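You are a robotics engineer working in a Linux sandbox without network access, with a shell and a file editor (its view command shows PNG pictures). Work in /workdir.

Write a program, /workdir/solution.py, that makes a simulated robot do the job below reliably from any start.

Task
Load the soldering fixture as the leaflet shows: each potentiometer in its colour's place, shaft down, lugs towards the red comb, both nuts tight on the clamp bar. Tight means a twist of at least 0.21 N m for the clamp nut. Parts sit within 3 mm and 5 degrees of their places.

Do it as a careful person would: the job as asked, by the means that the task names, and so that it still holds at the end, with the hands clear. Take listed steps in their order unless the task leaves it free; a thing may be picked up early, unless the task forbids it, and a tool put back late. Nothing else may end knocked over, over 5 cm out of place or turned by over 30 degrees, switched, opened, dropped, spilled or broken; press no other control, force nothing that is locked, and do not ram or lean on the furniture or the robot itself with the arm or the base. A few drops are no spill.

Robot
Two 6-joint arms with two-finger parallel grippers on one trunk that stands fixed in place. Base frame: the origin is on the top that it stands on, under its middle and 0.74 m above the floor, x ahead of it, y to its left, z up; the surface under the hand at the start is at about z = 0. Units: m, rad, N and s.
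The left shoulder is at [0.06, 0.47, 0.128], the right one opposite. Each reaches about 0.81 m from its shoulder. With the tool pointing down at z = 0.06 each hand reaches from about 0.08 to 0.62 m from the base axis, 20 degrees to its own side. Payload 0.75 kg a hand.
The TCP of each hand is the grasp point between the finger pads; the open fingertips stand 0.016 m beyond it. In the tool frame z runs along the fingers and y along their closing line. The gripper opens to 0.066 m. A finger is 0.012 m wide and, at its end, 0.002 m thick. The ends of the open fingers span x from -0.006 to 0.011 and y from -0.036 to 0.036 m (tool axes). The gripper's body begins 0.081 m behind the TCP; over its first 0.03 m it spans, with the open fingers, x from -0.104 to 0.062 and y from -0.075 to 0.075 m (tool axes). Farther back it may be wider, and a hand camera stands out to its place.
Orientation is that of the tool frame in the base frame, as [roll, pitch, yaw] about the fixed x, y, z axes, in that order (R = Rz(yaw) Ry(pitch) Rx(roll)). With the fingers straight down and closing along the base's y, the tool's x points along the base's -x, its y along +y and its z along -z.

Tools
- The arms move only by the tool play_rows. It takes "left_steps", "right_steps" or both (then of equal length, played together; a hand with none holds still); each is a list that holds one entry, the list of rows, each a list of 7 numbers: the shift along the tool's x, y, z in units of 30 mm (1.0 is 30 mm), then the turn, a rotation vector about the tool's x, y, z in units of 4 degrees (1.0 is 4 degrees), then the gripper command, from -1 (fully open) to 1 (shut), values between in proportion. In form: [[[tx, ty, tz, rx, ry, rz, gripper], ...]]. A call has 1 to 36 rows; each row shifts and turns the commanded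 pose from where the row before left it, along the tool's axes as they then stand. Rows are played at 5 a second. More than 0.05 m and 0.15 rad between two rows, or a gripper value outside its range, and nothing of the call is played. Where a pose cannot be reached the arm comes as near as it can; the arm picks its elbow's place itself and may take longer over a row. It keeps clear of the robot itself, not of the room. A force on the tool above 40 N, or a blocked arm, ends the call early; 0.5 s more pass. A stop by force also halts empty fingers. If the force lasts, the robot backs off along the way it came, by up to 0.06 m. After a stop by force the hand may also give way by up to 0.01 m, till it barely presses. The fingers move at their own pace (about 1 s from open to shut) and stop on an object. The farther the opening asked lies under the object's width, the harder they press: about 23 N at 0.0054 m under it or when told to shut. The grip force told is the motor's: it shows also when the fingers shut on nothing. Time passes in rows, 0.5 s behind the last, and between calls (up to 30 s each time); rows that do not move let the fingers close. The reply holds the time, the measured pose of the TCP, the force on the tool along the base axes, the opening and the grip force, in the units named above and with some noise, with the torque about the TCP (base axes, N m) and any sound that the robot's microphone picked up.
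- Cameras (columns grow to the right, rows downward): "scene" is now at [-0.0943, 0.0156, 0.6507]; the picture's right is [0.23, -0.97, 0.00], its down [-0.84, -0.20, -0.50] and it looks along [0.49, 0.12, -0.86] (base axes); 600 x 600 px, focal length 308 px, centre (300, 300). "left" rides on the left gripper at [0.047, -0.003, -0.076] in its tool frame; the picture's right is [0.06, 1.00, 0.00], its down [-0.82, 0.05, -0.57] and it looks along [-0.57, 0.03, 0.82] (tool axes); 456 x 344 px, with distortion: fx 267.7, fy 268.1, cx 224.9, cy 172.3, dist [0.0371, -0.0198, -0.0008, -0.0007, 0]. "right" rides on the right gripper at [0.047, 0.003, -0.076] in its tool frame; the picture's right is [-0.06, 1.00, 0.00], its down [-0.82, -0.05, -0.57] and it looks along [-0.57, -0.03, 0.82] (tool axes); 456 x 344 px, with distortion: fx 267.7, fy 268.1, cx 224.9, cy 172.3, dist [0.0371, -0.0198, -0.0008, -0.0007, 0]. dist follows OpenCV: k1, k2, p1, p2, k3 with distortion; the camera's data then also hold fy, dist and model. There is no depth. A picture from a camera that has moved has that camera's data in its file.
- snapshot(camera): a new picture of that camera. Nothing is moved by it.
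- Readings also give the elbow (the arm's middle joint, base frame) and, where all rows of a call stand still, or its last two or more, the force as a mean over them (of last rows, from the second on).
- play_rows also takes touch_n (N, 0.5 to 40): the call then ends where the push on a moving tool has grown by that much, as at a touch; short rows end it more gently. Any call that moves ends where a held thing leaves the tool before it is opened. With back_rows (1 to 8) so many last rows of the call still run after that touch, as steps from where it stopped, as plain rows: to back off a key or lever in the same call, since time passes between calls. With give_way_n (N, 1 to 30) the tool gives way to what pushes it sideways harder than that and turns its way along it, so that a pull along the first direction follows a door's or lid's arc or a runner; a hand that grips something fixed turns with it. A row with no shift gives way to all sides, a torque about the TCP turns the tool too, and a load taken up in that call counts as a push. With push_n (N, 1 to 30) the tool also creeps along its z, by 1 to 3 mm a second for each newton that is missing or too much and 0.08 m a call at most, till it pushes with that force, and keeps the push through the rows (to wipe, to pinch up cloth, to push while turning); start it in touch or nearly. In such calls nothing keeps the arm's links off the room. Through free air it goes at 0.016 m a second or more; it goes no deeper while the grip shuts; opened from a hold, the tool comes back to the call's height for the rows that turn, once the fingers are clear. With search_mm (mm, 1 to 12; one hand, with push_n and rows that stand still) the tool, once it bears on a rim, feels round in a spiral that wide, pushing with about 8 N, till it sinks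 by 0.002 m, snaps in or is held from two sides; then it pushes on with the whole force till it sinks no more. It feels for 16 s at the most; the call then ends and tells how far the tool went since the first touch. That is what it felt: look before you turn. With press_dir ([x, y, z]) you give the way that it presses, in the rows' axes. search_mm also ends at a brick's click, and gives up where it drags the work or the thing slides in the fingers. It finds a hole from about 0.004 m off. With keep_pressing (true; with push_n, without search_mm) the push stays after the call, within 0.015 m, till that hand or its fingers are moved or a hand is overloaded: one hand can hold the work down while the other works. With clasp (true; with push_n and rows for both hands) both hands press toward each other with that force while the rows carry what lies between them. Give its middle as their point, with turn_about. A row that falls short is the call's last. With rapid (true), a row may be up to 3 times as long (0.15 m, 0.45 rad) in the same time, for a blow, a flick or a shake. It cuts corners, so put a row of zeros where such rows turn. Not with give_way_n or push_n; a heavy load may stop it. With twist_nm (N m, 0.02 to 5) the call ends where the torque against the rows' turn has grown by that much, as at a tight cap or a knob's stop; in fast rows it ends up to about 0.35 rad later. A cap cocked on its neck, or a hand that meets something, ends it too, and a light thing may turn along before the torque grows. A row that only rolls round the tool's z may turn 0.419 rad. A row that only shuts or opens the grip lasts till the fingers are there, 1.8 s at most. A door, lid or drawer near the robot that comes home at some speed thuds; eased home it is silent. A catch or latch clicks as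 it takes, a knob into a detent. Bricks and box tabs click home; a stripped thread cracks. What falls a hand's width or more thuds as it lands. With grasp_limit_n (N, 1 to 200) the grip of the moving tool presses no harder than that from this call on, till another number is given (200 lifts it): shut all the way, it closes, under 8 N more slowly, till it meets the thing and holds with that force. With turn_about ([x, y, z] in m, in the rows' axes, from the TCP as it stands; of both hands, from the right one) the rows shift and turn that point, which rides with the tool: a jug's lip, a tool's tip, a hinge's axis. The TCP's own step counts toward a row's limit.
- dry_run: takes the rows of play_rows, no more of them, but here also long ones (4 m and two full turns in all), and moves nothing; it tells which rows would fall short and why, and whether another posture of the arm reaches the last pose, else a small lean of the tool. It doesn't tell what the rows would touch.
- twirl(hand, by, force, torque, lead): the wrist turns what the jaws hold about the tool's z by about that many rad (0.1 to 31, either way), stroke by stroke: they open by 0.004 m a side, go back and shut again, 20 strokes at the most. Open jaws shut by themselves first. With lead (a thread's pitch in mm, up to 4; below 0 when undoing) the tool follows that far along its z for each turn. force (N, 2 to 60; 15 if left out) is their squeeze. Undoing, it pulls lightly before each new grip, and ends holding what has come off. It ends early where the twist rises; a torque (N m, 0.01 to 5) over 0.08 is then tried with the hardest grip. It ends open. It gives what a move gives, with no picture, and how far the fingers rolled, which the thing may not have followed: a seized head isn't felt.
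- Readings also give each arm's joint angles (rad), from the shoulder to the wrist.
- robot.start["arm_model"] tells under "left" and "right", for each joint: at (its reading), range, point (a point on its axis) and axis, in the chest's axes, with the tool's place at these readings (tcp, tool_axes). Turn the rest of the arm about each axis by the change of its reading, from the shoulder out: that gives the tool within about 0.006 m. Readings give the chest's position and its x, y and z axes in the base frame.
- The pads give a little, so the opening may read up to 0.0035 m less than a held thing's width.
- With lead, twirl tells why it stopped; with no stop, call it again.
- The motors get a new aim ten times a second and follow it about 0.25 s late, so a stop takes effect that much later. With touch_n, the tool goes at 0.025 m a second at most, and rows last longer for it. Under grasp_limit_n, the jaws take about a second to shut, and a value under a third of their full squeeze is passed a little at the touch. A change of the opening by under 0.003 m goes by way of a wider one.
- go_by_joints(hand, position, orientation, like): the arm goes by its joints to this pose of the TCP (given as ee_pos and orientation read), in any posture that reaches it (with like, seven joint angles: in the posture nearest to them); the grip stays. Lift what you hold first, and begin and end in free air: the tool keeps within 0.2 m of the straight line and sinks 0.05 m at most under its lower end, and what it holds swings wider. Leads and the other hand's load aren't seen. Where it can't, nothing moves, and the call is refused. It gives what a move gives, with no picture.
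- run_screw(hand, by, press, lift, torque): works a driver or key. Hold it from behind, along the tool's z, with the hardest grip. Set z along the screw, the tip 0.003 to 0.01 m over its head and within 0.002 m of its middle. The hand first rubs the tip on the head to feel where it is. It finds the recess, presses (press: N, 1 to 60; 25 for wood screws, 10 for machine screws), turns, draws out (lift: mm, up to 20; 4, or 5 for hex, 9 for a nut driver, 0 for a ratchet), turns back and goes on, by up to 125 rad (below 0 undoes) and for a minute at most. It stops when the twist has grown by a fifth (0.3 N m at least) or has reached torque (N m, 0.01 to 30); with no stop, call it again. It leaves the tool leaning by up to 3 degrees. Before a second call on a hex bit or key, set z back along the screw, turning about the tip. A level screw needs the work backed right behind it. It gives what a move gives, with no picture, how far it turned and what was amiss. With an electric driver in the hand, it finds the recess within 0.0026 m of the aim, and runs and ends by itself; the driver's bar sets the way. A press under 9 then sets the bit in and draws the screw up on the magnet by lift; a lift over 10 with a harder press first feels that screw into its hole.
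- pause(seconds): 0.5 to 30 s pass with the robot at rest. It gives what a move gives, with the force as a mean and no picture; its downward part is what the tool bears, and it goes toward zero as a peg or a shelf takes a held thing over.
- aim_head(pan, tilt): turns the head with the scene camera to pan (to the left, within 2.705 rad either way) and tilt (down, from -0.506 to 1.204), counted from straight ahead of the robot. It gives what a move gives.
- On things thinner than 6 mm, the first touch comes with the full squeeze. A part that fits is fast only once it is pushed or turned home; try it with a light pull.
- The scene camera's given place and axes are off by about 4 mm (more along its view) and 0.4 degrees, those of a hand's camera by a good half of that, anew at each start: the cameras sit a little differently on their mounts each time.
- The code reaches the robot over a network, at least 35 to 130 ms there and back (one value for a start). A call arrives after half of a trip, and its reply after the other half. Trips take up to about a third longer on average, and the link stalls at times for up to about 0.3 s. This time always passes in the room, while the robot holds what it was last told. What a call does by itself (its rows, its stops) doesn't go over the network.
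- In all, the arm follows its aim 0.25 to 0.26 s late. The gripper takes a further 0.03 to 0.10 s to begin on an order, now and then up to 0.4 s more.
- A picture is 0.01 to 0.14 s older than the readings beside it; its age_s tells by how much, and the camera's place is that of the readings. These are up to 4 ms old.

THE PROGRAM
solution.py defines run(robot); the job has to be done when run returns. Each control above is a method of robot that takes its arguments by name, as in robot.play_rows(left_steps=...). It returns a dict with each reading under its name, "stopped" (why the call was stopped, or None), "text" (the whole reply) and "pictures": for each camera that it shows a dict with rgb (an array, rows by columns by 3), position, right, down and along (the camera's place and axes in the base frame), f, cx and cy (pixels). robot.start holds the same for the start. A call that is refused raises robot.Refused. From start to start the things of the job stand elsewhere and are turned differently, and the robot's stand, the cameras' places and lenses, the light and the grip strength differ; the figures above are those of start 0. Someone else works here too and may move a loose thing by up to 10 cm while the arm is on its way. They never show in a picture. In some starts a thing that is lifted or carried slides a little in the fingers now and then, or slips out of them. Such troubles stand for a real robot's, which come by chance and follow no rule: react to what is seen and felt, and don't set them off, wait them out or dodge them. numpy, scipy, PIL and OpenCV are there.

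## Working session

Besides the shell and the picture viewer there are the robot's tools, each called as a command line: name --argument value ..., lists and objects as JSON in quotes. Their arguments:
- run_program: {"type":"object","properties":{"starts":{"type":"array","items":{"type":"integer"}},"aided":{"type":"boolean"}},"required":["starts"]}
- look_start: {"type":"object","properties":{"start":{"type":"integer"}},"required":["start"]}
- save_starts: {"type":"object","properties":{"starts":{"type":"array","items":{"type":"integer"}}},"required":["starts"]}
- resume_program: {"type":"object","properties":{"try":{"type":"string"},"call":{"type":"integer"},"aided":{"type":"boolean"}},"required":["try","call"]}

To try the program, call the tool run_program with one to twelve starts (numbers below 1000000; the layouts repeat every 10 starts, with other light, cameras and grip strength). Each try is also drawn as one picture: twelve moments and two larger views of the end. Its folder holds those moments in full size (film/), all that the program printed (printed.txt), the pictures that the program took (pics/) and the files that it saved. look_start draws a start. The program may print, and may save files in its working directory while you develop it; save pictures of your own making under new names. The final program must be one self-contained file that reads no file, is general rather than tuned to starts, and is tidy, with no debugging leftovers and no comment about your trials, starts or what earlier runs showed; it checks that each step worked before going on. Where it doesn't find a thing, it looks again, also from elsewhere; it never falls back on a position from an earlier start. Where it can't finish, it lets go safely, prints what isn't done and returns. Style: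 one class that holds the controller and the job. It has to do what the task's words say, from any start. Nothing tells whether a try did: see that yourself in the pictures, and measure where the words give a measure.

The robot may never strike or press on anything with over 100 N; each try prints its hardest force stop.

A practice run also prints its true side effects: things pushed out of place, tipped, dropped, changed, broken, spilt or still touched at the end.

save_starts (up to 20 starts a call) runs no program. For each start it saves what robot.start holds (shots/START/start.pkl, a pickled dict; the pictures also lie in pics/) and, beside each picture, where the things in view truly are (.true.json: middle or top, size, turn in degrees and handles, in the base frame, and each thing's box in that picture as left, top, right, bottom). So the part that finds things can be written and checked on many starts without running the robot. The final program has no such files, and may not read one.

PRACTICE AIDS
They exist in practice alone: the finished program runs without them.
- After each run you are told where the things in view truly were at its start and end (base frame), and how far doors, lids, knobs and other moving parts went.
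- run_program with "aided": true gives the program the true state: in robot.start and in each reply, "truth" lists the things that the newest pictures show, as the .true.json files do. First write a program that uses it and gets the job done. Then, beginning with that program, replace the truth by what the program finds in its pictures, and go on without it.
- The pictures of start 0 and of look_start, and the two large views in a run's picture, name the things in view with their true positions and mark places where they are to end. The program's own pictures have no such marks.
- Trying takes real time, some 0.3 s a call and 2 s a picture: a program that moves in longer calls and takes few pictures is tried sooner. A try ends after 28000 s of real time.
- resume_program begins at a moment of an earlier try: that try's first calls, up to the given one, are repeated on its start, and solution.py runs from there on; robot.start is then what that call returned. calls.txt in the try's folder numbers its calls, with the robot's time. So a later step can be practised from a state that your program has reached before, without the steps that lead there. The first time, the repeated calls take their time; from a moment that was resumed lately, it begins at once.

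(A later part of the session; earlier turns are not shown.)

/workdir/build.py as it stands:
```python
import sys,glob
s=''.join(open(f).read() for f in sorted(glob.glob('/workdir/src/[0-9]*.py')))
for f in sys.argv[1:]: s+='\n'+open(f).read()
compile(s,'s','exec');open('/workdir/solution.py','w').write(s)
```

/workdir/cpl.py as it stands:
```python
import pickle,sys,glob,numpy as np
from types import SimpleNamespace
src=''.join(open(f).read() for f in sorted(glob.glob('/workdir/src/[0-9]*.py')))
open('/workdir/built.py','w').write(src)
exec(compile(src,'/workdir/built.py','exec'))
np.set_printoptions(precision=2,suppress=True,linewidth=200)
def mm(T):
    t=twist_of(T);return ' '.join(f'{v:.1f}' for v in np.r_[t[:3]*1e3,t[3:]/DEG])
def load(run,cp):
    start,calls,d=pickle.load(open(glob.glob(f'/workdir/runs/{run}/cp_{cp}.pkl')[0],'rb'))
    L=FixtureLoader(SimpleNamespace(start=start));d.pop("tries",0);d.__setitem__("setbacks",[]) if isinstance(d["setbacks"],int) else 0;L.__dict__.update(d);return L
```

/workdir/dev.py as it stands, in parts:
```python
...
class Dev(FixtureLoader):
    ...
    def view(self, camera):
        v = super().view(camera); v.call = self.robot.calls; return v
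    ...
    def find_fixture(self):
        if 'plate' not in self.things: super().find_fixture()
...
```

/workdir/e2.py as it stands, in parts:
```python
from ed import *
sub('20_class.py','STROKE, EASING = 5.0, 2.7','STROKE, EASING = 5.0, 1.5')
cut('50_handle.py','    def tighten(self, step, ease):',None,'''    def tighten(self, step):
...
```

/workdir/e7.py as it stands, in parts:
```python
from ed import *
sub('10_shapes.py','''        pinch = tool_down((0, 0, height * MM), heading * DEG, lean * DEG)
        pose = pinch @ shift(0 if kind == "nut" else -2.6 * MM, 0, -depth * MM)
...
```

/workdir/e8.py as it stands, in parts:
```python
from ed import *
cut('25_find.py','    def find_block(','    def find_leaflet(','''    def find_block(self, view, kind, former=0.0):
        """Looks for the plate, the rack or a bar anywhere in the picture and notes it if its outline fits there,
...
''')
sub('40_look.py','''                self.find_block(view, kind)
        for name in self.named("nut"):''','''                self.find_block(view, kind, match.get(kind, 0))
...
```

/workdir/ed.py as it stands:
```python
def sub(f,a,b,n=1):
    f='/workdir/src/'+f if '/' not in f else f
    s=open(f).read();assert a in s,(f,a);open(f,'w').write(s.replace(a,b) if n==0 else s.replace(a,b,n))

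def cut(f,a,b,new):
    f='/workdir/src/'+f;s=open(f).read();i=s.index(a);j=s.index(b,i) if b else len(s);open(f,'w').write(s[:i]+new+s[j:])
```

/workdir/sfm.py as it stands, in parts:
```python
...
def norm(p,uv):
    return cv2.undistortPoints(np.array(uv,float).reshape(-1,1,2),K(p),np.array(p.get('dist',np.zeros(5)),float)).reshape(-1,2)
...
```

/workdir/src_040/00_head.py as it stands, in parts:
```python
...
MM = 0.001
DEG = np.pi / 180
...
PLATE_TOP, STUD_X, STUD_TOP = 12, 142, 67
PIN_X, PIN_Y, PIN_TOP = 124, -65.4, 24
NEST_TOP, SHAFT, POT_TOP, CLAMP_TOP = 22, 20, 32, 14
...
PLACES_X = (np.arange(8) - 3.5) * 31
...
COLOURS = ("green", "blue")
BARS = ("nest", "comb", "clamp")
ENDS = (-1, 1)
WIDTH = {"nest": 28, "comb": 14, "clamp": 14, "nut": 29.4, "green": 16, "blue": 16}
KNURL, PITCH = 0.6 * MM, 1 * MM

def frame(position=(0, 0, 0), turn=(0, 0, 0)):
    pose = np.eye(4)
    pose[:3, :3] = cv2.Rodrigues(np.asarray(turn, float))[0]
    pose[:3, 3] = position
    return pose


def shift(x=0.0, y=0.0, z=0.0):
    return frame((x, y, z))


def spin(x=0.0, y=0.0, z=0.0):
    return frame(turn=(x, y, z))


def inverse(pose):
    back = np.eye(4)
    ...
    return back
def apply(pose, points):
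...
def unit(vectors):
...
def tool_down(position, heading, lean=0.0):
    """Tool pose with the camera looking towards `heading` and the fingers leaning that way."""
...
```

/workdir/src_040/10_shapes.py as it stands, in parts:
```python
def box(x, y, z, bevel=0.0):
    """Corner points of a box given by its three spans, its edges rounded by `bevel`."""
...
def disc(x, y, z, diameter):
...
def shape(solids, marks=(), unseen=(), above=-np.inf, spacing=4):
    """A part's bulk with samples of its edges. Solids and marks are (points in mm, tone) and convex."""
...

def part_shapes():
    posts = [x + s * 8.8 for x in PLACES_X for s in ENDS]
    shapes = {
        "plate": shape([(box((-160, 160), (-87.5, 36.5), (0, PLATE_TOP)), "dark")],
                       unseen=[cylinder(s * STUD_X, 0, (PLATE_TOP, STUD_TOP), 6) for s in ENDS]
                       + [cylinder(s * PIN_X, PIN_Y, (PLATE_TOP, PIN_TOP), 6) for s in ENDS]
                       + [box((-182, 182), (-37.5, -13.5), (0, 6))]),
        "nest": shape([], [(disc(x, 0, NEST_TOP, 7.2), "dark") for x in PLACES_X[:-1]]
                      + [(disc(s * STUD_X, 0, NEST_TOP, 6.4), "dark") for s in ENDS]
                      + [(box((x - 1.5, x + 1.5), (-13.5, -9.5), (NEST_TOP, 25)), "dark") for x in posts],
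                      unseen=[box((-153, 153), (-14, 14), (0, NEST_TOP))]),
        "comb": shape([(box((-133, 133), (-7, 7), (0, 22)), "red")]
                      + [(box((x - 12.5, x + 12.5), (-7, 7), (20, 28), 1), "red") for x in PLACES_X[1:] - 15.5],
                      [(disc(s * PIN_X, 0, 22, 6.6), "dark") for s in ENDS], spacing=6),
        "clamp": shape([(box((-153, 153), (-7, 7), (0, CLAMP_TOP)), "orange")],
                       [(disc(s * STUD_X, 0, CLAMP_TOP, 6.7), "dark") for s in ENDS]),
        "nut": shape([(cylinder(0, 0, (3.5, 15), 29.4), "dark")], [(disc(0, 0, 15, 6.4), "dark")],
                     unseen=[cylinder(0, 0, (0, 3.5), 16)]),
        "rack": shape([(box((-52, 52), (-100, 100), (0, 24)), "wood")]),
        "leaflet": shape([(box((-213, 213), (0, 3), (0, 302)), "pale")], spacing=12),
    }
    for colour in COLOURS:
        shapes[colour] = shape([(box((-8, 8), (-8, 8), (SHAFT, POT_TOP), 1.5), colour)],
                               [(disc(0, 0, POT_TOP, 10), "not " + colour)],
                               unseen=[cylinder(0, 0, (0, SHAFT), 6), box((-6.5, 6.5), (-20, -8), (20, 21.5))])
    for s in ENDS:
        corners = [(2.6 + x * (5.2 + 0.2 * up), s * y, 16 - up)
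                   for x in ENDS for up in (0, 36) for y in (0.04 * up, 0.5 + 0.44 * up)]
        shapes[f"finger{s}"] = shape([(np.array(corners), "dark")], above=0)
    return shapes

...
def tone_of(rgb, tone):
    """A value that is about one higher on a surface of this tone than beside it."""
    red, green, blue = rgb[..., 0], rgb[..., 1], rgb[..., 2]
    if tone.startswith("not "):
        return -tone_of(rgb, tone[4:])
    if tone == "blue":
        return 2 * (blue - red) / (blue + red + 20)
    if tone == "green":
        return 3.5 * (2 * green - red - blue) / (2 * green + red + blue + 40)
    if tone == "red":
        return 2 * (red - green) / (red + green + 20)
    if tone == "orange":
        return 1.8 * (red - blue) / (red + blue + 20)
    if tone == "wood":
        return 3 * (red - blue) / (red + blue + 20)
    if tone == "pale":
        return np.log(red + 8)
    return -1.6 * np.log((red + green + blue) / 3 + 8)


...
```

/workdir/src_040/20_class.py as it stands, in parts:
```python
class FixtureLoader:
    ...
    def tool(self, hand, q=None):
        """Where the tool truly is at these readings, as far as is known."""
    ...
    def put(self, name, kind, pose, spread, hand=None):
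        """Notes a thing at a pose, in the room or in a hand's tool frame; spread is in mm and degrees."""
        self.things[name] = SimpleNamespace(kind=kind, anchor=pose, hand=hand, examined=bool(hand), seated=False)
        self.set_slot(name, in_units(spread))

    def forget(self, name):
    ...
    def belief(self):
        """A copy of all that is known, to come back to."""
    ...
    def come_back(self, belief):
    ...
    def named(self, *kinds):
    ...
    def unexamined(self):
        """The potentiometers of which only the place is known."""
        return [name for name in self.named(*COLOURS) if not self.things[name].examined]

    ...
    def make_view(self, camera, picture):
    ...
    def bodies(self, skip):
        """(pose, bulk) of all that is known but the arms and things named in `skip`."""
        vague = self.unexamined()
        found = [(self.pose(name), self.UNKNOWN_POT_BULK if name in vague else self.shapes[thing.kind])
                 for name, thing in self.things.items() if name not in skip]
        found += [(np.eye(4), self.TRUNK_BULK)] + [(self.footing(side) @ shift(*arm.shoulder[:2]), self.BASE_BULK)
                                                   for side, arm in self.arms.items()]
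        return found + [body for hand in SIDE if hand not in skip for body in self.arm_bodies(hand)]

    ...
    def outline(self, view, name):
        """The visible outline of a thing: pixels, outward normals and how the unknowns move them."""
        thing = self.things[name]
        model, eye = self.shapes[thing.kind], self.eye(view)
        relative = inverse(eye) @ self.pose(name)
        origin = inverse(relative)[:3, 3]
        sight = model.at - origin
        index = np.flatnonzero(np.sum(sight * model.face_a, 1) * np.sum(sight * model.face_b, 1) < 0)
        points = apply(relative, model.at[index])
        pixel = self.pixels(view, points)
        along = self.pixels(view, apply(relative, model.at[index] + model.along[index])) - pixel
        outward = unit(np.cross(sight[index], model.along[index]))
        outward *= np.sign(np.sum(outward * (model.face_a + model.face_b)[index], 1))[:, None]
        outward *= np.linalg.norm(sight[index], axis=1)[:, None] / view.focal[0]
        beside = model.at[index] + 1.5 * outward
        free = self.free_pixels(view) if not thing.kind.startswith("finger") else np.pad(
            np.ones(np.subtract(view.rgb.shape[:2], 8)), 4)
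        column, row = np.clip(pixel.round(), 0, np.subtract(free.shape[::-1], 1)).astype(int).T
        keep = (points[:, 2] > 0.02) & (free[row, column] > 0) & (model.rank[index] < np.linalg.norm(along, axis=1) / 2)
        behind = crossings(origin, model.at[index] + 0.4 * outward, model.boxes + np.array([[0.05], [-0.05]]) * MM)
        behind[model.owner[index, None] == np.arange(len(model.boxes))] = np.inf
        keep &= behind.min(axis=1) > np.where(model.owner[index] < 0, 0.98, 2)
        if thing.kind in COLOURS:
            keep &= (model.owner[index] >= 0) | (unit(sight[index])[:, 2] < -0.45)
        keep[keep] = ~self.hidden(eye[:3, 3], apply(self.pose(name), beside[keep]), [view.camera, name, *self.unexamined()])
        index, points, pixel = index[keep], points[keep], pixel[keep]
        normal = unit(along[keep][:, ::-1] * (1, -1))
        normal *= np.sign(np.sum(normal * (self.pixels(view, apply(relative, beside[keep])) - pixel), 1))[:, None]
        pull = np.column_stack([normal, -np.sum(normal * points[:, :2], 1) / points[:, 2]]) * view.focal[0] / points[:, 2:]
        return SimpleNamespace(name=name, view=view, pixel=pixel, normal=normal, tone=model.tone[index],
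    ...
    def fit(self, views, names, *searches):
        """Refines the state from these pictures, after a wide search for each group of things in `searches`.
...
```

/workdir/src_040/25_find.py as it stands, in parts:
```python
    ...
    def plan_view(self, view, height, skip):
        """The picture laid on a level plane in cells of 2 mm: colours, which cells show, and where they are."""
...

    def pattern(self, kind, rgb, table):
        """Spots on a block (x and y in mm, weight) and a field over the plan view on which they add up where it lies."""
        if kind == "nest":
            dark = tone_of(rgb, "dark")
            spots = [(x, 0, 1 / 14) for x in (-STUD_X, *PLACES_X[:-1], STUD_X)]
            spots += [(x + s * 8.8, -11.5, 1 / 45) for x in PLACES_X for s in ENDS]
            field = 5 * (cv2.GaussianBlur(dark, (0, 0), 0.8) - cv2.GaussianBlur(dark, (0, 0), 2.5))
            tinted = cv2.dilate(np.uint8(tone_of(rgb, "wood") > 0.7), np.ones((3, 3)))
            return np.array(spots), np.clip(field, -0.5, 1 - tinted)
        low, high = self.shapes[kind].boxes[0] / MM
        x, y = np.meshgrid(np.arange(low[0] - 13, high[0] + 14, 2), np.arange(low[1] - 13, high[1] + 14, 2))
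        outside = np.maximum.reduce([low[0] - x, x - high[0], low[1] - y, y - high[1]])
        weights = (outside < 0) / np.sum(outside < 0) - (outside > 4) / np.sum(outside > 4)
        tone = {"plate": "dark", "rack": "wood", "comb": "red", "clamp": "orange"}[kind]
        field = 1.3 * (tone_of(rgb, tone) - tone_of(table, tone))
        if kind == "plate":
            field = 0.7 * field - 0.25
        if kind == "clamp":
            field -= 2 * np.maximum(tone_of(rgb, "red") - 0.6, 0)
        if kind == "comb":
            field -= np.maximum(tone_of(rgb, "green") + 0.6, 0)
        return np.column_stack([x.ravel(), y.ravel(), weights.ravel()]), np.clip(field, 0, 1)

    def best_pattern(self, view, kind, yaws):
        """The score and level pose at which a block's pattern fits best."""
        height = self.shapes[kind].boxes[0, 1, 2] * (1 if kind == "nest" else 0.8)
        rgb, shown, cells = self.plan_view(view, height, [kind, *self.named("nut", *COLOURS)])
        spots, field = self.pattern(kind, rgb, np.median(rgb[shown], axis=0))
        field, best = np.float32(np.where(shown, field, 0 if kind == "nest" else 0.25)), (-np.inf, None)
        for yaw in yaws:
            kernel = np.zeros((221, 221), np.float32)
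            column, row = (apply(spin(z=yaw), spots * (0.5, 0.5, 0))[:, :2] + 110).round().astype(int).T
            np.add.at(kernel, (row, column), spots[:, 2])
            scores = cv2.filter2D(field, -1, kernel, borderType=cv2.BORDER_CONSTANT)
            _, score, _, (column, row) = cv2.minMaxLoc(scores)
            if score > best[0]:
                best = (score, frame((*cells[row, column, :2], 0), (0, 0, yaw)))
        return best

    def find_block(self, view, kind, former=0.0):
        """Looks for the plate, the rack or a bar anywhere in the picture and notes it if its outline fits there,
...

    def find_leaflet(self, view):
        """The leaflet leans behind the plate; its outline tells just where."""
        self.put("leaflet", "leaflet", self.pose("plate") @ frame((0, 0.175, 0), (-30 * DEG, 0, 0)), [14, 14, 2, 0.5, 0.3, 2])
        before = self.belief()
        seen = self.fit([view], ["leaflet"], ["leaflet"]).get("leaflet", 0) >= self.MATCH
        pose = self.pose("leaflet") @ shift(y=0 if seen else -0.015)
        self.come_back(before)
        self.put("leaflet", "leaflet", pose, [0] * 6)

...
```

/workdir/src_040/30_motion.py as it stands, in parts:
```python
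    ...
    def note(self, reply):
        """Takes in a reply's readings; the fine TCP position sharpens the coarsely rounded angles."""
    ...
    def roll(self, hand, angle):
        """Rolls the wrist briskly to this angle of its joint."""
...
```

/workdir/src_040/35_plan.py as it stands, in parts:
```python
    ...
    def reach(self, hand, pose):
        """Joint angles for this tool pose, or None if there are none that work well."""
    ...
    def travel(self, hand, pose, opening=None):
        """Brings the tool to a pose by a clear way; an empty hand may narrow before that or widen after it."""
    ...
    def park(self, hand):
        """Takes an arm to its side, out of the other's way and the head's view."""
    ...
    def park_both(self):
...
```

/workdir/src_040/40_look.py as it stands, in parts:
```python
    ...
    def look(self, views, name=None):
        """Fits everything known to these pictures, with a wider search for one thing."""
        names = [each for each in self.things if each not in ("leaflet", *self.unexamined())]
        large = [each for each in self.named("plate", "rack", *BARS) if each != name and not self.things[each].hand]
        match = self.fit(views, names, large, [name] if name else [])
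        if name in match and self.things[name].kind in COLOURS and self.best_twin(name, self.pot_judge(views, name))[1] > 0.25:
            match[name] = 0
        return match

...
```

View /workdir/tmp.jpg

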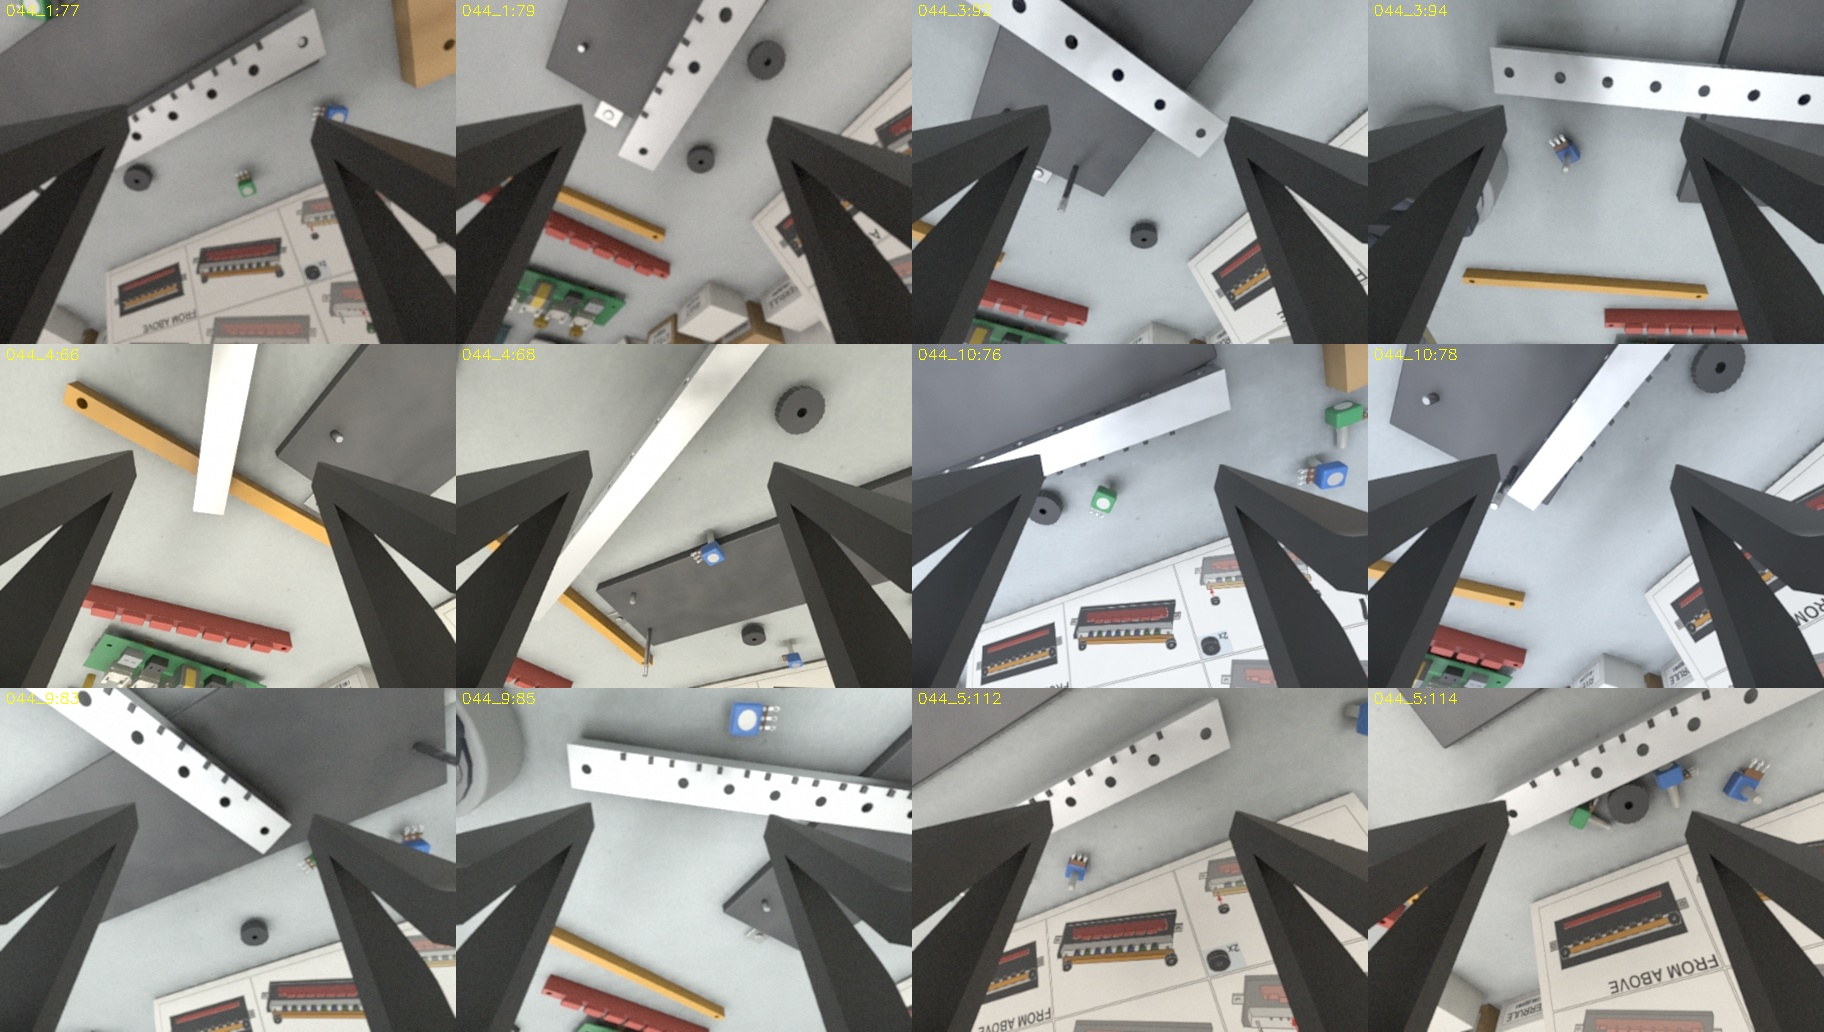

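```bash
cd /workdir && cat > ho0.py <<'E'
exec(open('cpl.py').read())
L=load('044_start6',22)
# hand-over geometry: bar frame B, left tool rolled +s*45, right tool rolled -s*45 about the bar's axis
for x,y,z in ((0.3,0.0,0.14),(0.22,0.03,0.14)):
  for yaw in range(0,180,30):
    for s in (1,-1):
      for e in (1,-1):
        row=[]
        for lean in (0,20,35):
            B=frame((x,y,z),(0,0,yaw*DEG));ok=[]
            for hand,t,a in (('left',s,e),('right',-s,-e)):
                n=0
                for heading in (0,180):
                    l=-lean*a*(1 if heading==0 else -1)
                    T=B@spin(x=t*45*DEG)@tool_down((a*0.02,0,0.005),heading*DEG,l*DEG)@shift(z=-0.009)
                    n+=L.reach(hand,T) is not None
                ok.append(n)
            row.append(ok)
        if any(min(r)>0 for r in row): print(x,yaw,s,e,row)
E
python ho0.py
```

```text
0.3 0 -1 1 [[2, 2], [2, 0], [2, 2]]
0.3 0 -1 -1 [[2, 2], [0, 2], [2, 2]]
0.3 30 -1 1 [[2, 1], [2, 1], [2, 0]]
0.3 30 -1 -1 [[2, 1], [2, 1], [2, 0]]
0.3 60 -1 1 [[2, 2], [0, 2], [2, 2]]
0.3 60 -1 -1 [[2, 1], [2, 0], [2, 0]]
0.3 90 1 1 [[0, 1], [2, 1], [2, 2]]
0.3 90 -1 1 [[1, 0], [2, 2], [2, 2]]
0.3 120 1 1 [[2, 2], [2, 0], [2, 2]]
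0.3 120 1 -1 [[1, 2], [0, 2], [0, 2]]
0.3 150 1 1 [[1, 2], [1, 2], [0, 2]]
0.3 150 1 -1 [[1, 2], [1, 2], [0, 2]]
0.22 0 -1 1 [[2, 2], [2, 2], [1, 2]]
0.22 0 -1 -1 [[2, 2], [0, 2], [2, 2]]
0.22 30 -1 1 [[2, 1], [2, 1], [2, 0]]
0.22 30 -1 -1 [[2, 1], [2, 1], [1, 2]]
0.22 60 1 1 [[0, 2], [2, 2], [2, 2]]
0.22 60 -1 1 [[1, 2], [2, 2], [0, 2]]
0.22 60 -1 -1 [[1, 1], [1, 0], [1, 0]]
0.22 90 1 1 [[2, 1], [2, 2], [2, 2]]
0.22 90 1 -1 [[2, 1], [0, 0], [0, 0]]
0.22 90 -1 1 [[2, 2], [2, 2], [2, 2]]
0.22 120 1 1 [[2, 1], [2, 2], [2, 0]]
0.22 120 1 -1 [[2, 1], [1, 1], [0, 2]]
0.22 120 -1 1 [[2, 0], [2, 0], [2, 2]]
0.22 150 1 1 [[1, 2], [1, 2], [0, 2]]
0.22 150 1 -1 [[1, 2], [1, 2], [1, 2]]
```

```bash
cd /workdir && cat > ho1.py <<'E'
RESUME=None
def experiment(L):
    L.find_fixture()
    for yaw,s,e,lean in ((90,-1,1,20),(90,-1,1,35),(90,1,1,35),(0,-1,1,0),(0,-1,1,35)):
        B=frame((0.24,0.02,0.17),(0,0,yaw*DEG));T={}
        for hand,t,a in (('left',s,e),('right',-s,-e)):
            for heading in (0,180):
                l=-lean*a*(1 if heading==0 else -1)
                P=B@spin(x=t*45*DEG)@tool_down(((0.02 if hand=='left' else 0.16)*a,0,0.005),heading*DEG,l*DEG)@shift(z=-0.009)
                if L.reach(hand,P) is not None: T[hand]=P;print(hand,heading,L.reach(hand,P));break
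        if len(T)<2: print('none',yaw,s,e,lean);continue
        try:
            L.park('right');L.travel('left',T['left'],0.022);L.travel('right',T['right'],0.039)
        except RuntimeError as x: print('trouble',x);continue
        d=L.tool('right')[:3,:3].T@B[:3,0]*e*0.005/0.03
        r=L.robot.dry_run(right_steps=[[[*d.tolist(),0,0,0,L.arms['right'].grip]]*36])
        print('FAULT',yaw,s,e,lean,'apart',(inverse(B)@L.tool('left'))[0,3]-(inverse(B)@L.tool('right'))[0,3]);print(r['text'][:900])
        L.view('scene')
    L.park_both()
E
python build.py dev.py ho1.py
```

```text
(no output)
```

run_program --starts '[6]'

```text
start 6: the program ran to its end; ended at 108 s after 37 calls; force stops 0; side effects: none; picture: runs/045_start6/film.png
truly, at the start (base frame, m): nest bar middle [0.308, -0.072, 0.013], turned 7.0 degrees; clamp bar middle [0.323, -0.139, 0.007], turned 2.0 degrees; lead comb middle [0.287, -0.215, 0.014], turned -1.0 degrees; green potentiometer middle [0.451, 0.31, 0.016], turned 15.0 degrees; green potentiometer middle [0.097, 0.157, 0.016], turned 153.0 degrees; blue potentiometer middle [0.167, 0.332, 0.016], turned -28.0 degrees; green potentiometer middle [0.441, 0.019, 0.016], turned 0.0 degrees; blue potentiometer middle [0.504, 0.413, 0.016], turned -91.0 degrees; blue potentiometer middle [0.396, 0.321, 0.016], turned 41.0 degrees; green potentiometer middle [0.447, 0.199, 0.016], turned 35.0 degrees; blue potentiometer middle [0.242, 0.496, 0.016], turned 176.0 degrees; clamp nut middle [0.433, 0.094, 0.008], turned -96.0 degrees; clamp nut middle [0.198, 0.16, 0.008], turned 136.0 degrees; potentiometer rack middle [0.338, 0.405, 0.012], turned -90.0 degrees; fixture leaflet middle [0.598, 0.134, 0.133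], turned -87.0 degrees; dimmer board middle [0.358, -0.365, 0.029], turned 0.0 degrees
truly, at the end (base frame, m): nest bar middle [0.308, -0.072, 0.013], turned 7.0 degrees; clamp bar middle [0.323, -0.139, 0.007], turned 2.0 degrees; lead comb middle [0.287, -0.215, 0.014], turned -1.0 degrees; green potentiometer middle [0.451, 0.31, 0.016], turned 15.0 degrees; green potentiometer middle [0.097, 0.157, 0.016], turned 153.0 degrees; blue potentiometer middle [0.167, 0.332, 0.016], turned -28.0 degrees; green potentiometer middle [0.441, 0.019, 0.016], turned 0.0 degrees; blue potentiometer middle [0.504, 0.413, 0.016], turned -91.0 degrees; blue potentiometer middle [0.396, 0.321, 0.016], turned 41.0 degrees; green potentiometer middle [0.447, 0.199, 0.016], turned 35.0 degrees; blue potentiometer middle [0.242, 0.496, 0.016], turned 176.0 degrees; clamp nut middle [0.433, 0.094, 0.008], turned -96.0 degrees; clamp nut middle [0.198, 0.16, 0.008], turned 136.0 degrees; dimmer board middle [0.358, -0.365, 0.029], turned 0.0 degrees; potentiometer rack middle [0.338, 0.405, 0.012], turned -90.0 degrees; spacer middle [0.323, -0.468, 0.017], turned 90.0 degrees
FAULT 90 -1 1 20 apart 0.18850084587246058
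FAULT 90 -1 1 35 apart 0.19239564255772035
FAULT 90 1 1 35 apart 0.1903670015776674
FAULT 0 -1 1 0 apart 0.1802767047185423
FAULT 0 -1 1 35 apart 0.18690987637051829
```

```bash
cd /workdir && grep -v "glide\|route\|fit \|grip" runs/045_start6/out.txt | cut -c1-700
```

```text
[5 9s] SURVEY {'plate': [349.0, 134.0, 0.0], 'leaflet': [516.0, 139.0, 2.0], 'rack': [337.0, 408.0, 0.0], 'clamp': [322.0, -136.0, -0.0], 'comb': [286.0, -212.0, -0.0], 'nest': [307.0, -69.0, 0.0], 'green 1': [450.0, 317.0, 0.0], 'green 2': [443.0, 204.0, 0.0], 'green 3': [439.0, 23.0, 0.0], 'green 4': [94.0, 152.0, 0.0], 'blue 5': [511.0, 414.0, 0.0], 'blue 6': [392.0, 327.0, 0.0], 'blue 7': [241.0, 492.0, 0.0], 'blue 8': [169.0, 339.0, 0.0], 'nut 9': [431.0, 97.0, 0.0], 'nut 10': [196.0, 163.0, 0.0]}
left 0 [-1.47  0.07  1.87  0.93  0.89  2.89]
right 0 [ 0.68  0.24  1.65  0.75  1.65 -0.84]
FAULT 90 -1 1 20 apart 0.18850084587246058
every row is in reach
left 0 [-1.39 -0.04  2.08  1.14  0.54  2.73]
right 0 [ 0.6   0.13  1.87  0.94  1.47 -0.97]
FAULT 90 -1 1 35 apart 0.19239564255772035
every row is in reach
left 0 [-0.79  0.32  1.59 -0.98  1.37 -2.34]
right 0 [ 1.31 -0.36  2.4  -1.12  0.48  0.35]
FAULT 90 1 1 35 apart 0.1903670015776674
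every row is in reach
left 0 [-0.98  0.06  1.86 -0.7   0.65 -0.54]
right 0 [ 1.51 -0.    1.94  0.1   0.42  1.44]
FAULT 0 -1 1 0 apart 0.1802767047185423
every row is in reach
left 0 [-0.79  0.39  1.48 -0.98  1.39 -0.28]
right 0 [ 1.84  0.15  1.83 -1.09  0.92  2.7 ]
FAULT 0 -1 1 35 apart 0.18690987637051829
every row is in reach
```

```bash
cd /workdir && python - <<'E'
from ed import *
# ---- shapes
sub('10_shapes.py','''    posts = [x + s * 8.8 for x in PLACES_X for s in ENDS]
    shapes = {''','''    def holes(places, z, diameter):
        return [(disc(x, 0, z, diameter), "dark") for x in places]

    studs, pins, nest = (-STUD_X, STUD_X), (-PIN_X, PIN_X), box((-153, 153), (-14, 14), (0, NEST_TOP))
    nest_marks = holes(PLACES_X[:-1], NEST_TOP, 7.2) + holes(studs, NEST_TOP, 6.4) + [
        (box((x - 1.5, x + 1.5), (-13.5, -9.5), (NEST_TOP, 25)), "dark") for x in np.add.outer(PLACES_X, (-8.8, 8.8)).flat]
    shapes = {''')
cut('10_shapes.py','''        "nest": shape([], [(disc''','''        "comb": shape(''','''        "nest": shape([], nest_marks, unseen=[nest]),
''')
sub('10_shapes.py','''[(disc(s * PIN_X, 0, 22, 6.6), "dark") for s in ENDS], spacing=6),''','''holes(pins, 22, 6.6) + holes(pins, 0, 6.6), spacing=6),''')
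sub('10_shapes.py','''[(disc(s * STUD_X, 0, CLAMP_TOP, 6.7), "dark") for s in ENDS]),''','''holes(studs, CLAMP_TOP, 6.7) + holes(studs, 0, 6.7)),''')
sub('10_shapes.py','''    for colour in COLOURS:
        shapes[colour]''','''    for quarter in range(4):
        width, height = section("nest", quarter)
        face = apply(inverse(rolled("nest", quarter)), box((-0.153, 0.153), (-width / 2, width / 2), (height - 1e-5, height))) / MM
        shapes["nest", quarter] = shape([], nest_marks + holes(PLACES_X, 0, 7.2) + holes(studs, 0, 6.4) + [(face, "bright")], [nest])
    for colour in COLOURS:
        shapes[colour]''')
sub('10_shapes.py','''def part_shapes():''','''def section(bar, quarter):
    """The width and height of a bar that has been rolled by so many quarter turns."""
    return np.roll([WIDTH[bar], HEIGHT[bar]], quarter) * MM


def rolled(bar, quarter):
    """A bar's pose when it lies on the table at the origin, rolled by so many quarter turns."""
    return shift(z=section(bar, quarter)[1] / 2) @ spin(x=quarter * np.pi / 2) @ shift(z=-HEIGHT[bar] * MM / 2)


def quarter_of(up):
    """By how many quarter turns a bar is rolled, from the way up in its own axes."""
    return round(np.arctan2(up[1], up[2]) / (np.pi / 2)) % 4


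def part_shapes():''')
sub('10_shapes.py','''    if tone == "pale":
        return np.log(red + 8)
''','''    if tone in ("pale", "bright"):
        return np.log(red + 8) * (1 if tone == "pale" else 3)
''')
sub('00_head.py','''KNURL, PITCH''','''HEIGHT = {"nest": NEST_TOP, "comb": 28, "clamp": CLAMP_TOP}
KNURL, PITCH''')
# ---- outline
sub('20_class.py','''        origin = inverse(relative)[:3, 3]
        sight = model.at - origin
''','''        origin = inverse(relative)[:3, 3]
        if name == "nest" and ((quarter := quarter_of(unit(origin * (0, 1, 1)) + self.pose(name)[2, :3])) or not thing.examined):
            model = self.shapes["nest", quarter]
        sight = model.at - origin
''')
sub('20_class.py','''np.where(model.owner[index] < 0, 0.98, 2)''','''np.where(model.owner[index] < 0, max(0.98, 1 - 0.008 / np.linalg.norm(origin)), 2)''')
sub('20_class.py','''examined=bool(hand), seated=False)''','''examined=bool(hand) or kind not in COLOURS, seated=False)''')
sub('20_class.py','''        """The potentiometers of which only the place is known."""
        return [name for name in self.named(*COLOURS) if not self.things[name].examined]''','''        """The potentiometers and bars of which only the place is known, but not how they lie."""
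        return [name for name in self.named(*COLOURS, *BARS) if not self.things[name].examined]''')
sub('20_class.py','''        vague = self.unexamined()
        found =''','''        vague = set(self.unexamined()) - set(BARS)
        found =''')
sub('40_look.py','''        large = [each for each in self.named("plate", "rack", *BARS) if each != name and not self.things[each].hand]''',
'''        large = [each for each in names if each in ("plate", "rack", *BARS) and each != name and not self.things[each].hand]''')
# ---- patterns
cut('25_find.py','''    def pattern(self''','''    def find_leaflet(''','''    def pattern(self, kind, rgb, table):
        """Spots on a block (x and y in mm, weight) and a field over the plan view on which they add up where it lies."""
        if kind == "nest":
            dark = tone_of(rgb, "dark")
            spots = [(x, 0, 1 / 14) for x in (-STUD_X, *PLACES_X[:-1], STUD_X)] + [(x + 15.5, 0, -1 / 14) for x in PLACES_X[:-1]]
            spots += [(x + s * 8.8, -11.5, 1 / 45) for x in PLACES_X for s in ENDS]
            field = 5 * (cv2.GaussianBlur(dark, (0, 0), 0.8) - cv2.GaussianBlur(dark, (0, 0), 2.5))
            tinted = cv2.dilate(np.uint8(tone_of(rgb, "wood") > 0.7), np.ones((3, 3)))
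            return np.array(spots), np.clip(field, 0, 1 - tinted)
        low, high = self.shapes["nest" if kind == "blank" else kind].boxes[0] / MM * (1, 0.8 if kind == "blank" else 1, 1)
        x, y = np.meshgrid(np.arange(low[0] - 13, high[0] + 14, 2), np.arange(low[1] - 13, high[1] + 14, 2))
        outside = np.maximum.reduce([low[0] - x, x - high[0], low[1] - y, y - high[1]])
        weights = (outside < 0) / np.sum(outside < 0) - (outside > 4) / np.sum(outside > 4)
        tone = {"plate": "dark", "rack": "wood", "comb": "red", "clamp": "orange", "blank": "bright"}[kind]
        field = 1.3 * (tone_of(rgb, tone) - tone_of(table, tone))
        if kind == "plate":
            field = 0.7 * field - 0.25
        if kind == "clamp":
            field -= 2 * np.maximum(tone_of(rgb, "red") - 0.6, 0)
        if kind == "comb":
            field -= np.maximum(tone_of(rgb, "green") + 0.6, 0)
        if kind == "blank":
            light = np.uint8(np.clip(rgb.min(axis=2), 0, 255))
            field = 4 * np.log((light + 8.0) / (cv2.morphologyEx(light, cv2.MORPH_OPEN, np.ones((19, 19))) + 8.0)) - 0.2
        return np.column_stack([x.ravel(), y.ravel(), weights.ravel()]), np.clip(field, 0, 1)

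    def best_pattern(self, view, kind, height, skip):
        """The score and level pose at which a block's pattern fits best at this height; "blank" is the nest bar's side."""
        rgb, shown, cells = self.plan_view(view, height, [*skip, *self.named("nut", *COLOURS)])
        spots, field = self.pattern(kind, rgb, np.median(rgb[shown], axis=0))
        field, best = np.float32(np.where(shown, field, 0 if kind == "nest" else 0.25)), (-np.inf, None)
        for yaw in {"plate": np.arange(-130, -50, 2), "nest": np.arange(0, 360, 1.5)}.get(kind, np.arange(-90, 90, 2.5)) * DEG:
            kernel = np.zeros((221, 221), np.float32)
            column, row = (apply(spin(z=yaw), spots * (0.5, 0.5, 0))[:, :2] + 110).round().astype(int).T
            np.add.at(kernel, (row, column), spots[:, 2])
            scores = cv2.filter2D(field, -1, kernel, borderType=cv2.BORDER_CONSTANT)
            _, score, _, (column, row) = cv2.minMaxLoc(scores)
            if score > best[0]:
                best = (score, frame(cells[row, column], (0, 0, yaw)))
        return best

    def find_block(self, view, kind, former=0.0):
        """Looks for the plate, the rack or a bar anywhere on the table and notes it if its outline fits there,
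        and no worse than it did at its former place."""
        height, before = self.shapes[kind].boxes[0, 1, 2] * (1 if kind == "nest" else 0.8), self.belief()
        score, pose = self.best_pattern(view, kind, height, [kind])
        self.put(kind, kind, shift(z=-height) @ pose, [4, 4, 0.05, 0.05, 0.05, 1.2])
        if score < 0.25 or self.fit([view], [kind], [kind]).get(kind, 0) < max(self.MATCH, former - 0.03):
            if former < self.MATCH:
                self.forget(kind)
            else:
                self.come_back(before)
        return kind in self.things

''')
E
cat > bt0.py <<'E'
exec(open('cpl.py').read())
import re,ast,time
def case(run,label='nest'):
    txt=open(f'runs/{run}/out.txt').read()
    cps=[int(x) for x in re.findall(rf'CHECKPOINT close {label} (\d+)',txt)];truth=ast.literal_eval(re.findall(r'FAULT TRUTH (.*)',txt)[-1])[0]
    log=pickle.load(open(f'runs/{run}/log.pkl','rb'))[1]
    L=load(run,cps[-1])
    for t in L.things.values():
        if t.kind not in COLOURS: t.examined=True
    if label in L.things: L.forget(label)
    def at(i):
        for j in range(i-1,-1,-1):
            if 'left_joint angles' in log[j][2]: L.note(log[j][2]);break
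        cam=log[i-1][1]['camera'];return L.make_view(cam,log[i-1][2]['pictures'][cam])
    sc=[i+1 for i,(n,k,r) in enumerate(log) if n=='snapshot' and k['camera']=='scene'][-1]
    return L,at,sc,cps,truth
if __name__=='__main__':
  for s in range(12):
    L,at,sc,cps,truth=case(f'044_start{s}');v=at(sc);print(s,truth);t=time.time()
    for kind,h in (('nest',22),('nest',36),('nest',55),('nest',75),('blank',35)):
        score,p=L.best_pattern(v,kind,h*MM,['plate']);print('   ',kind,h,round(score,2),mm(p))
    print(time.time()-t)
E
python bt0.py
```

```text
0 ([0.058, 0.074, 0.013], 129.0, 0, [0.0, 0.025])
    nest 22 0.97 54.0 76.0 22.0 0.0 0.0 129.0
    nest 36 0.81 50.0 74.0 36.0 0.0 0.0 129.0
    nest 55 0.58 64.0 52.0 55.0 0.0 0.0 127.5
    nest 75 0.54 378.0 -308.0 75.0 -0.0 -0.0 -177.0
    blank 35 0.88 48.0 74.0 35.0 0.0 0.0 -50.0
9.48897099494934
1 ([0.301, 0.181, 0.069], -89.0, 6, [0.044, 0.094])
    nest 22 0.51 370.0 -272.0 22.0 0.0 0.0 0.0
    nest 36 0.54 332.0 170.0 36.0 0.0 0.0 -85.5
    nest 55 0.67 316.0 196.0 55.0 0.0 0.0 -85.5
    nest 75 0.7 302.0 190.0 75.0 0.0 0.0 -85.5
    blank 35 0.59 326.0 214.0 35.0 0.0 0.0 -87.5
11.068569421768188
2 ([0.239, 0.084, 0.025], -3.0, 0, [0.012, 0.037])
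    nest 22 0.76 246.0 84.0 22.0 0.0 0.0 -3.0
    nest 36 0.92 238.0 84.0 36.0 0.0 0.0 -3.0
    nest 55 0.69 228.0 80.0 55.0 0.0 0.0 -3.0
    nest 75 0.56 324.0 -320.0 75.0 0.0 0.0 4.5
    blank 35 0.83 236.0 86.0 35.0 0.0 0.0 -2.5
10.37112832069397
3 ([0.21, 0.083, 0.023], 179.0, 172, [-0.003, 0.049])
    nest 22 0.46 214.0 84.0 22.0 0.0 0.0 -1.5
    nest 36 0.56 210.0 88.0 36.0 0.0 0.0 0.0
    nest 55 0.71 170.0 88.0 55.0 0.0 0.0 180.0
    nest 75 0.6 192.0 84.0 75.0 0.0 0.0 180.0
    blank 35 0.82 206.0 86.0 35.0 0.0 0.0 0.0
10.229768753051758
4 ([0.175, 0.058, 0.022], 114.0, 91, [0.0, 0.043])
    nest 22 0.62 162.0 58.0 22.0 0.0 0.0 -64.5
    nest 36 0.56 156.0 58.0 36.0 0.0 0.0 -64.5
    nest 55 0.6 384.0 -324.0 55.0 0.0 0.0 3.0
    nest 75 0.56 336.0 -318.0 75.0 0.0 0.0 7.5
    blank 35 0.81 174.0 62.0 35.0 0.0 0.0 -65.0
9.890438795089722
5 ([0.439, 0.13, 0.013], -91.0, 0, [0.0, 0.025])
    nest 22 0.88 438.0 128.0 22.0 -0.0 -0.0 -90.0
    nest 36 0.74 426.0 126.0 36.0 -0.0 -0.0 -90.0
    nest 55 0.54 354.0 -336.0 55.0 0.0 0.0 3.0
    nest 75 0.52 368.0 -320.0 75.0 0.0 0.0 12.0
    blank 35 0.69 424.0 122.0 35.0 0.0 0.0 -90.0
10.736930131912231
6 ([0.294, 0.102, 0.025], -149.0, 0, [0.012, 0.037])
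    nest 22 0.74 302.0 110.0 22.0 -0.0 -0.0 -148.5
    nest 36 0.87 292.0 108.0 36.0 -0.0 -0.0 -150.0
    nest 55 0.62 306.0 120.0 55.0 -0.0 -0.0 -148.5
    nest 75 0.56 260.0 102.0 75.0 -0.0 -0.0 -151.5
    blank 35 0.79 292.0 104.0 35.0 0.0 0.0 30.0
9.673303365707397
7 ([0.171, 0.009, 0.013], 143.0, 0, [0.0, 0.025])
    nest 22 0.92 182.0 12.0 22.0 0.0 0.0 142.5
    nest 36 0.87 176.0 12.0 36.0 0.0 0.0 142.5
    nest 55 0.53 192.0 -4.0 55.0 0.0 0.0 141.0
    nest 75 0.52 158.0 16.0 75.0 0.0 0.0 141.0
    blank 35 0.91 172.0 12.0 35.0 0.0 0.0 -37.5
10.62494444847107
8 ([0.22, 0.159, 0.025], -109.0, 0, [0.012, 0.037])
    nest 22 0.66 222.0 160.0 22.0 -0.0 -0.0 -108.0
    nest 36 0.73 216.0 156.0 36.0 -0.0 -0.0 -109.5
    nest 55 0.52 230.0 128.0 55.0 -0.0 -0.0 -108.0
    nest 75 0.51 318.0 -326.0 75.0 0.0 0.0 4.5
    blank 35 0.61 214.0 156.0 35.0 0.0 0.0 70.0
11.610343217849731
9 ([0.22, 0.098, 0.022], -153.0, 4, [0.0, 0.044])
    nest 22 0.61 192.0 82.0 22.0 -0.0 -0.0 -154.5
    nest 36 0.79 212.0 92.0 36.0 -0.0 -0.0 -153.0
    nest 55 0.87 204.0 88.0 55.0 -0.0 -0.0 -153.0
    nest 75 0.7 220.0 100.0 75.0 -0.0 -0.0 -154.5
    blank 35 0.84 218.0 92.0 35.0 0.0 0.0 27.5
11.375829219818115
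10 ([0.332, 0.132, 0.026], -97.0, 90, [0.012, 0.04])
    nest 22 0.53 240.0 -330.0 22.0 0.0 0.0 178.5
    nest 36 0.53 298.0 128.0 36.0 0.0 0.0 84.0
    nest 55 0.56 332.0 -338.0 55.0 0.0 0.0 1.5
    nest 75 0.59 316.0 -326.0 75.0 0.0 0.0 3.0
    blank 35 0.69 328.0 130.0 35.0 0.0 0.0 82.5
10.908720016479492
11 ([0.29, 0.128, 0.025], -96.0, 0, [0.012, 0.037])
    nest 22 0.69 288.0 128.0 22.0 -0.0 -0.0 -96.0
    nest 36 0.83 278.0 126.0 36.0 -0.0 -0.0 -96.0
    nest 55 0.61 270.0 152.0 55.0 -0.0 -0.0 -100.5
    nest 75 0.53 256.0 146.0 75.0 -0.0 -0.0 -99.0
    blank 35 0.65 280.0 126.0 35.0 0.0 0.0 85.0
10.634456872940063
```

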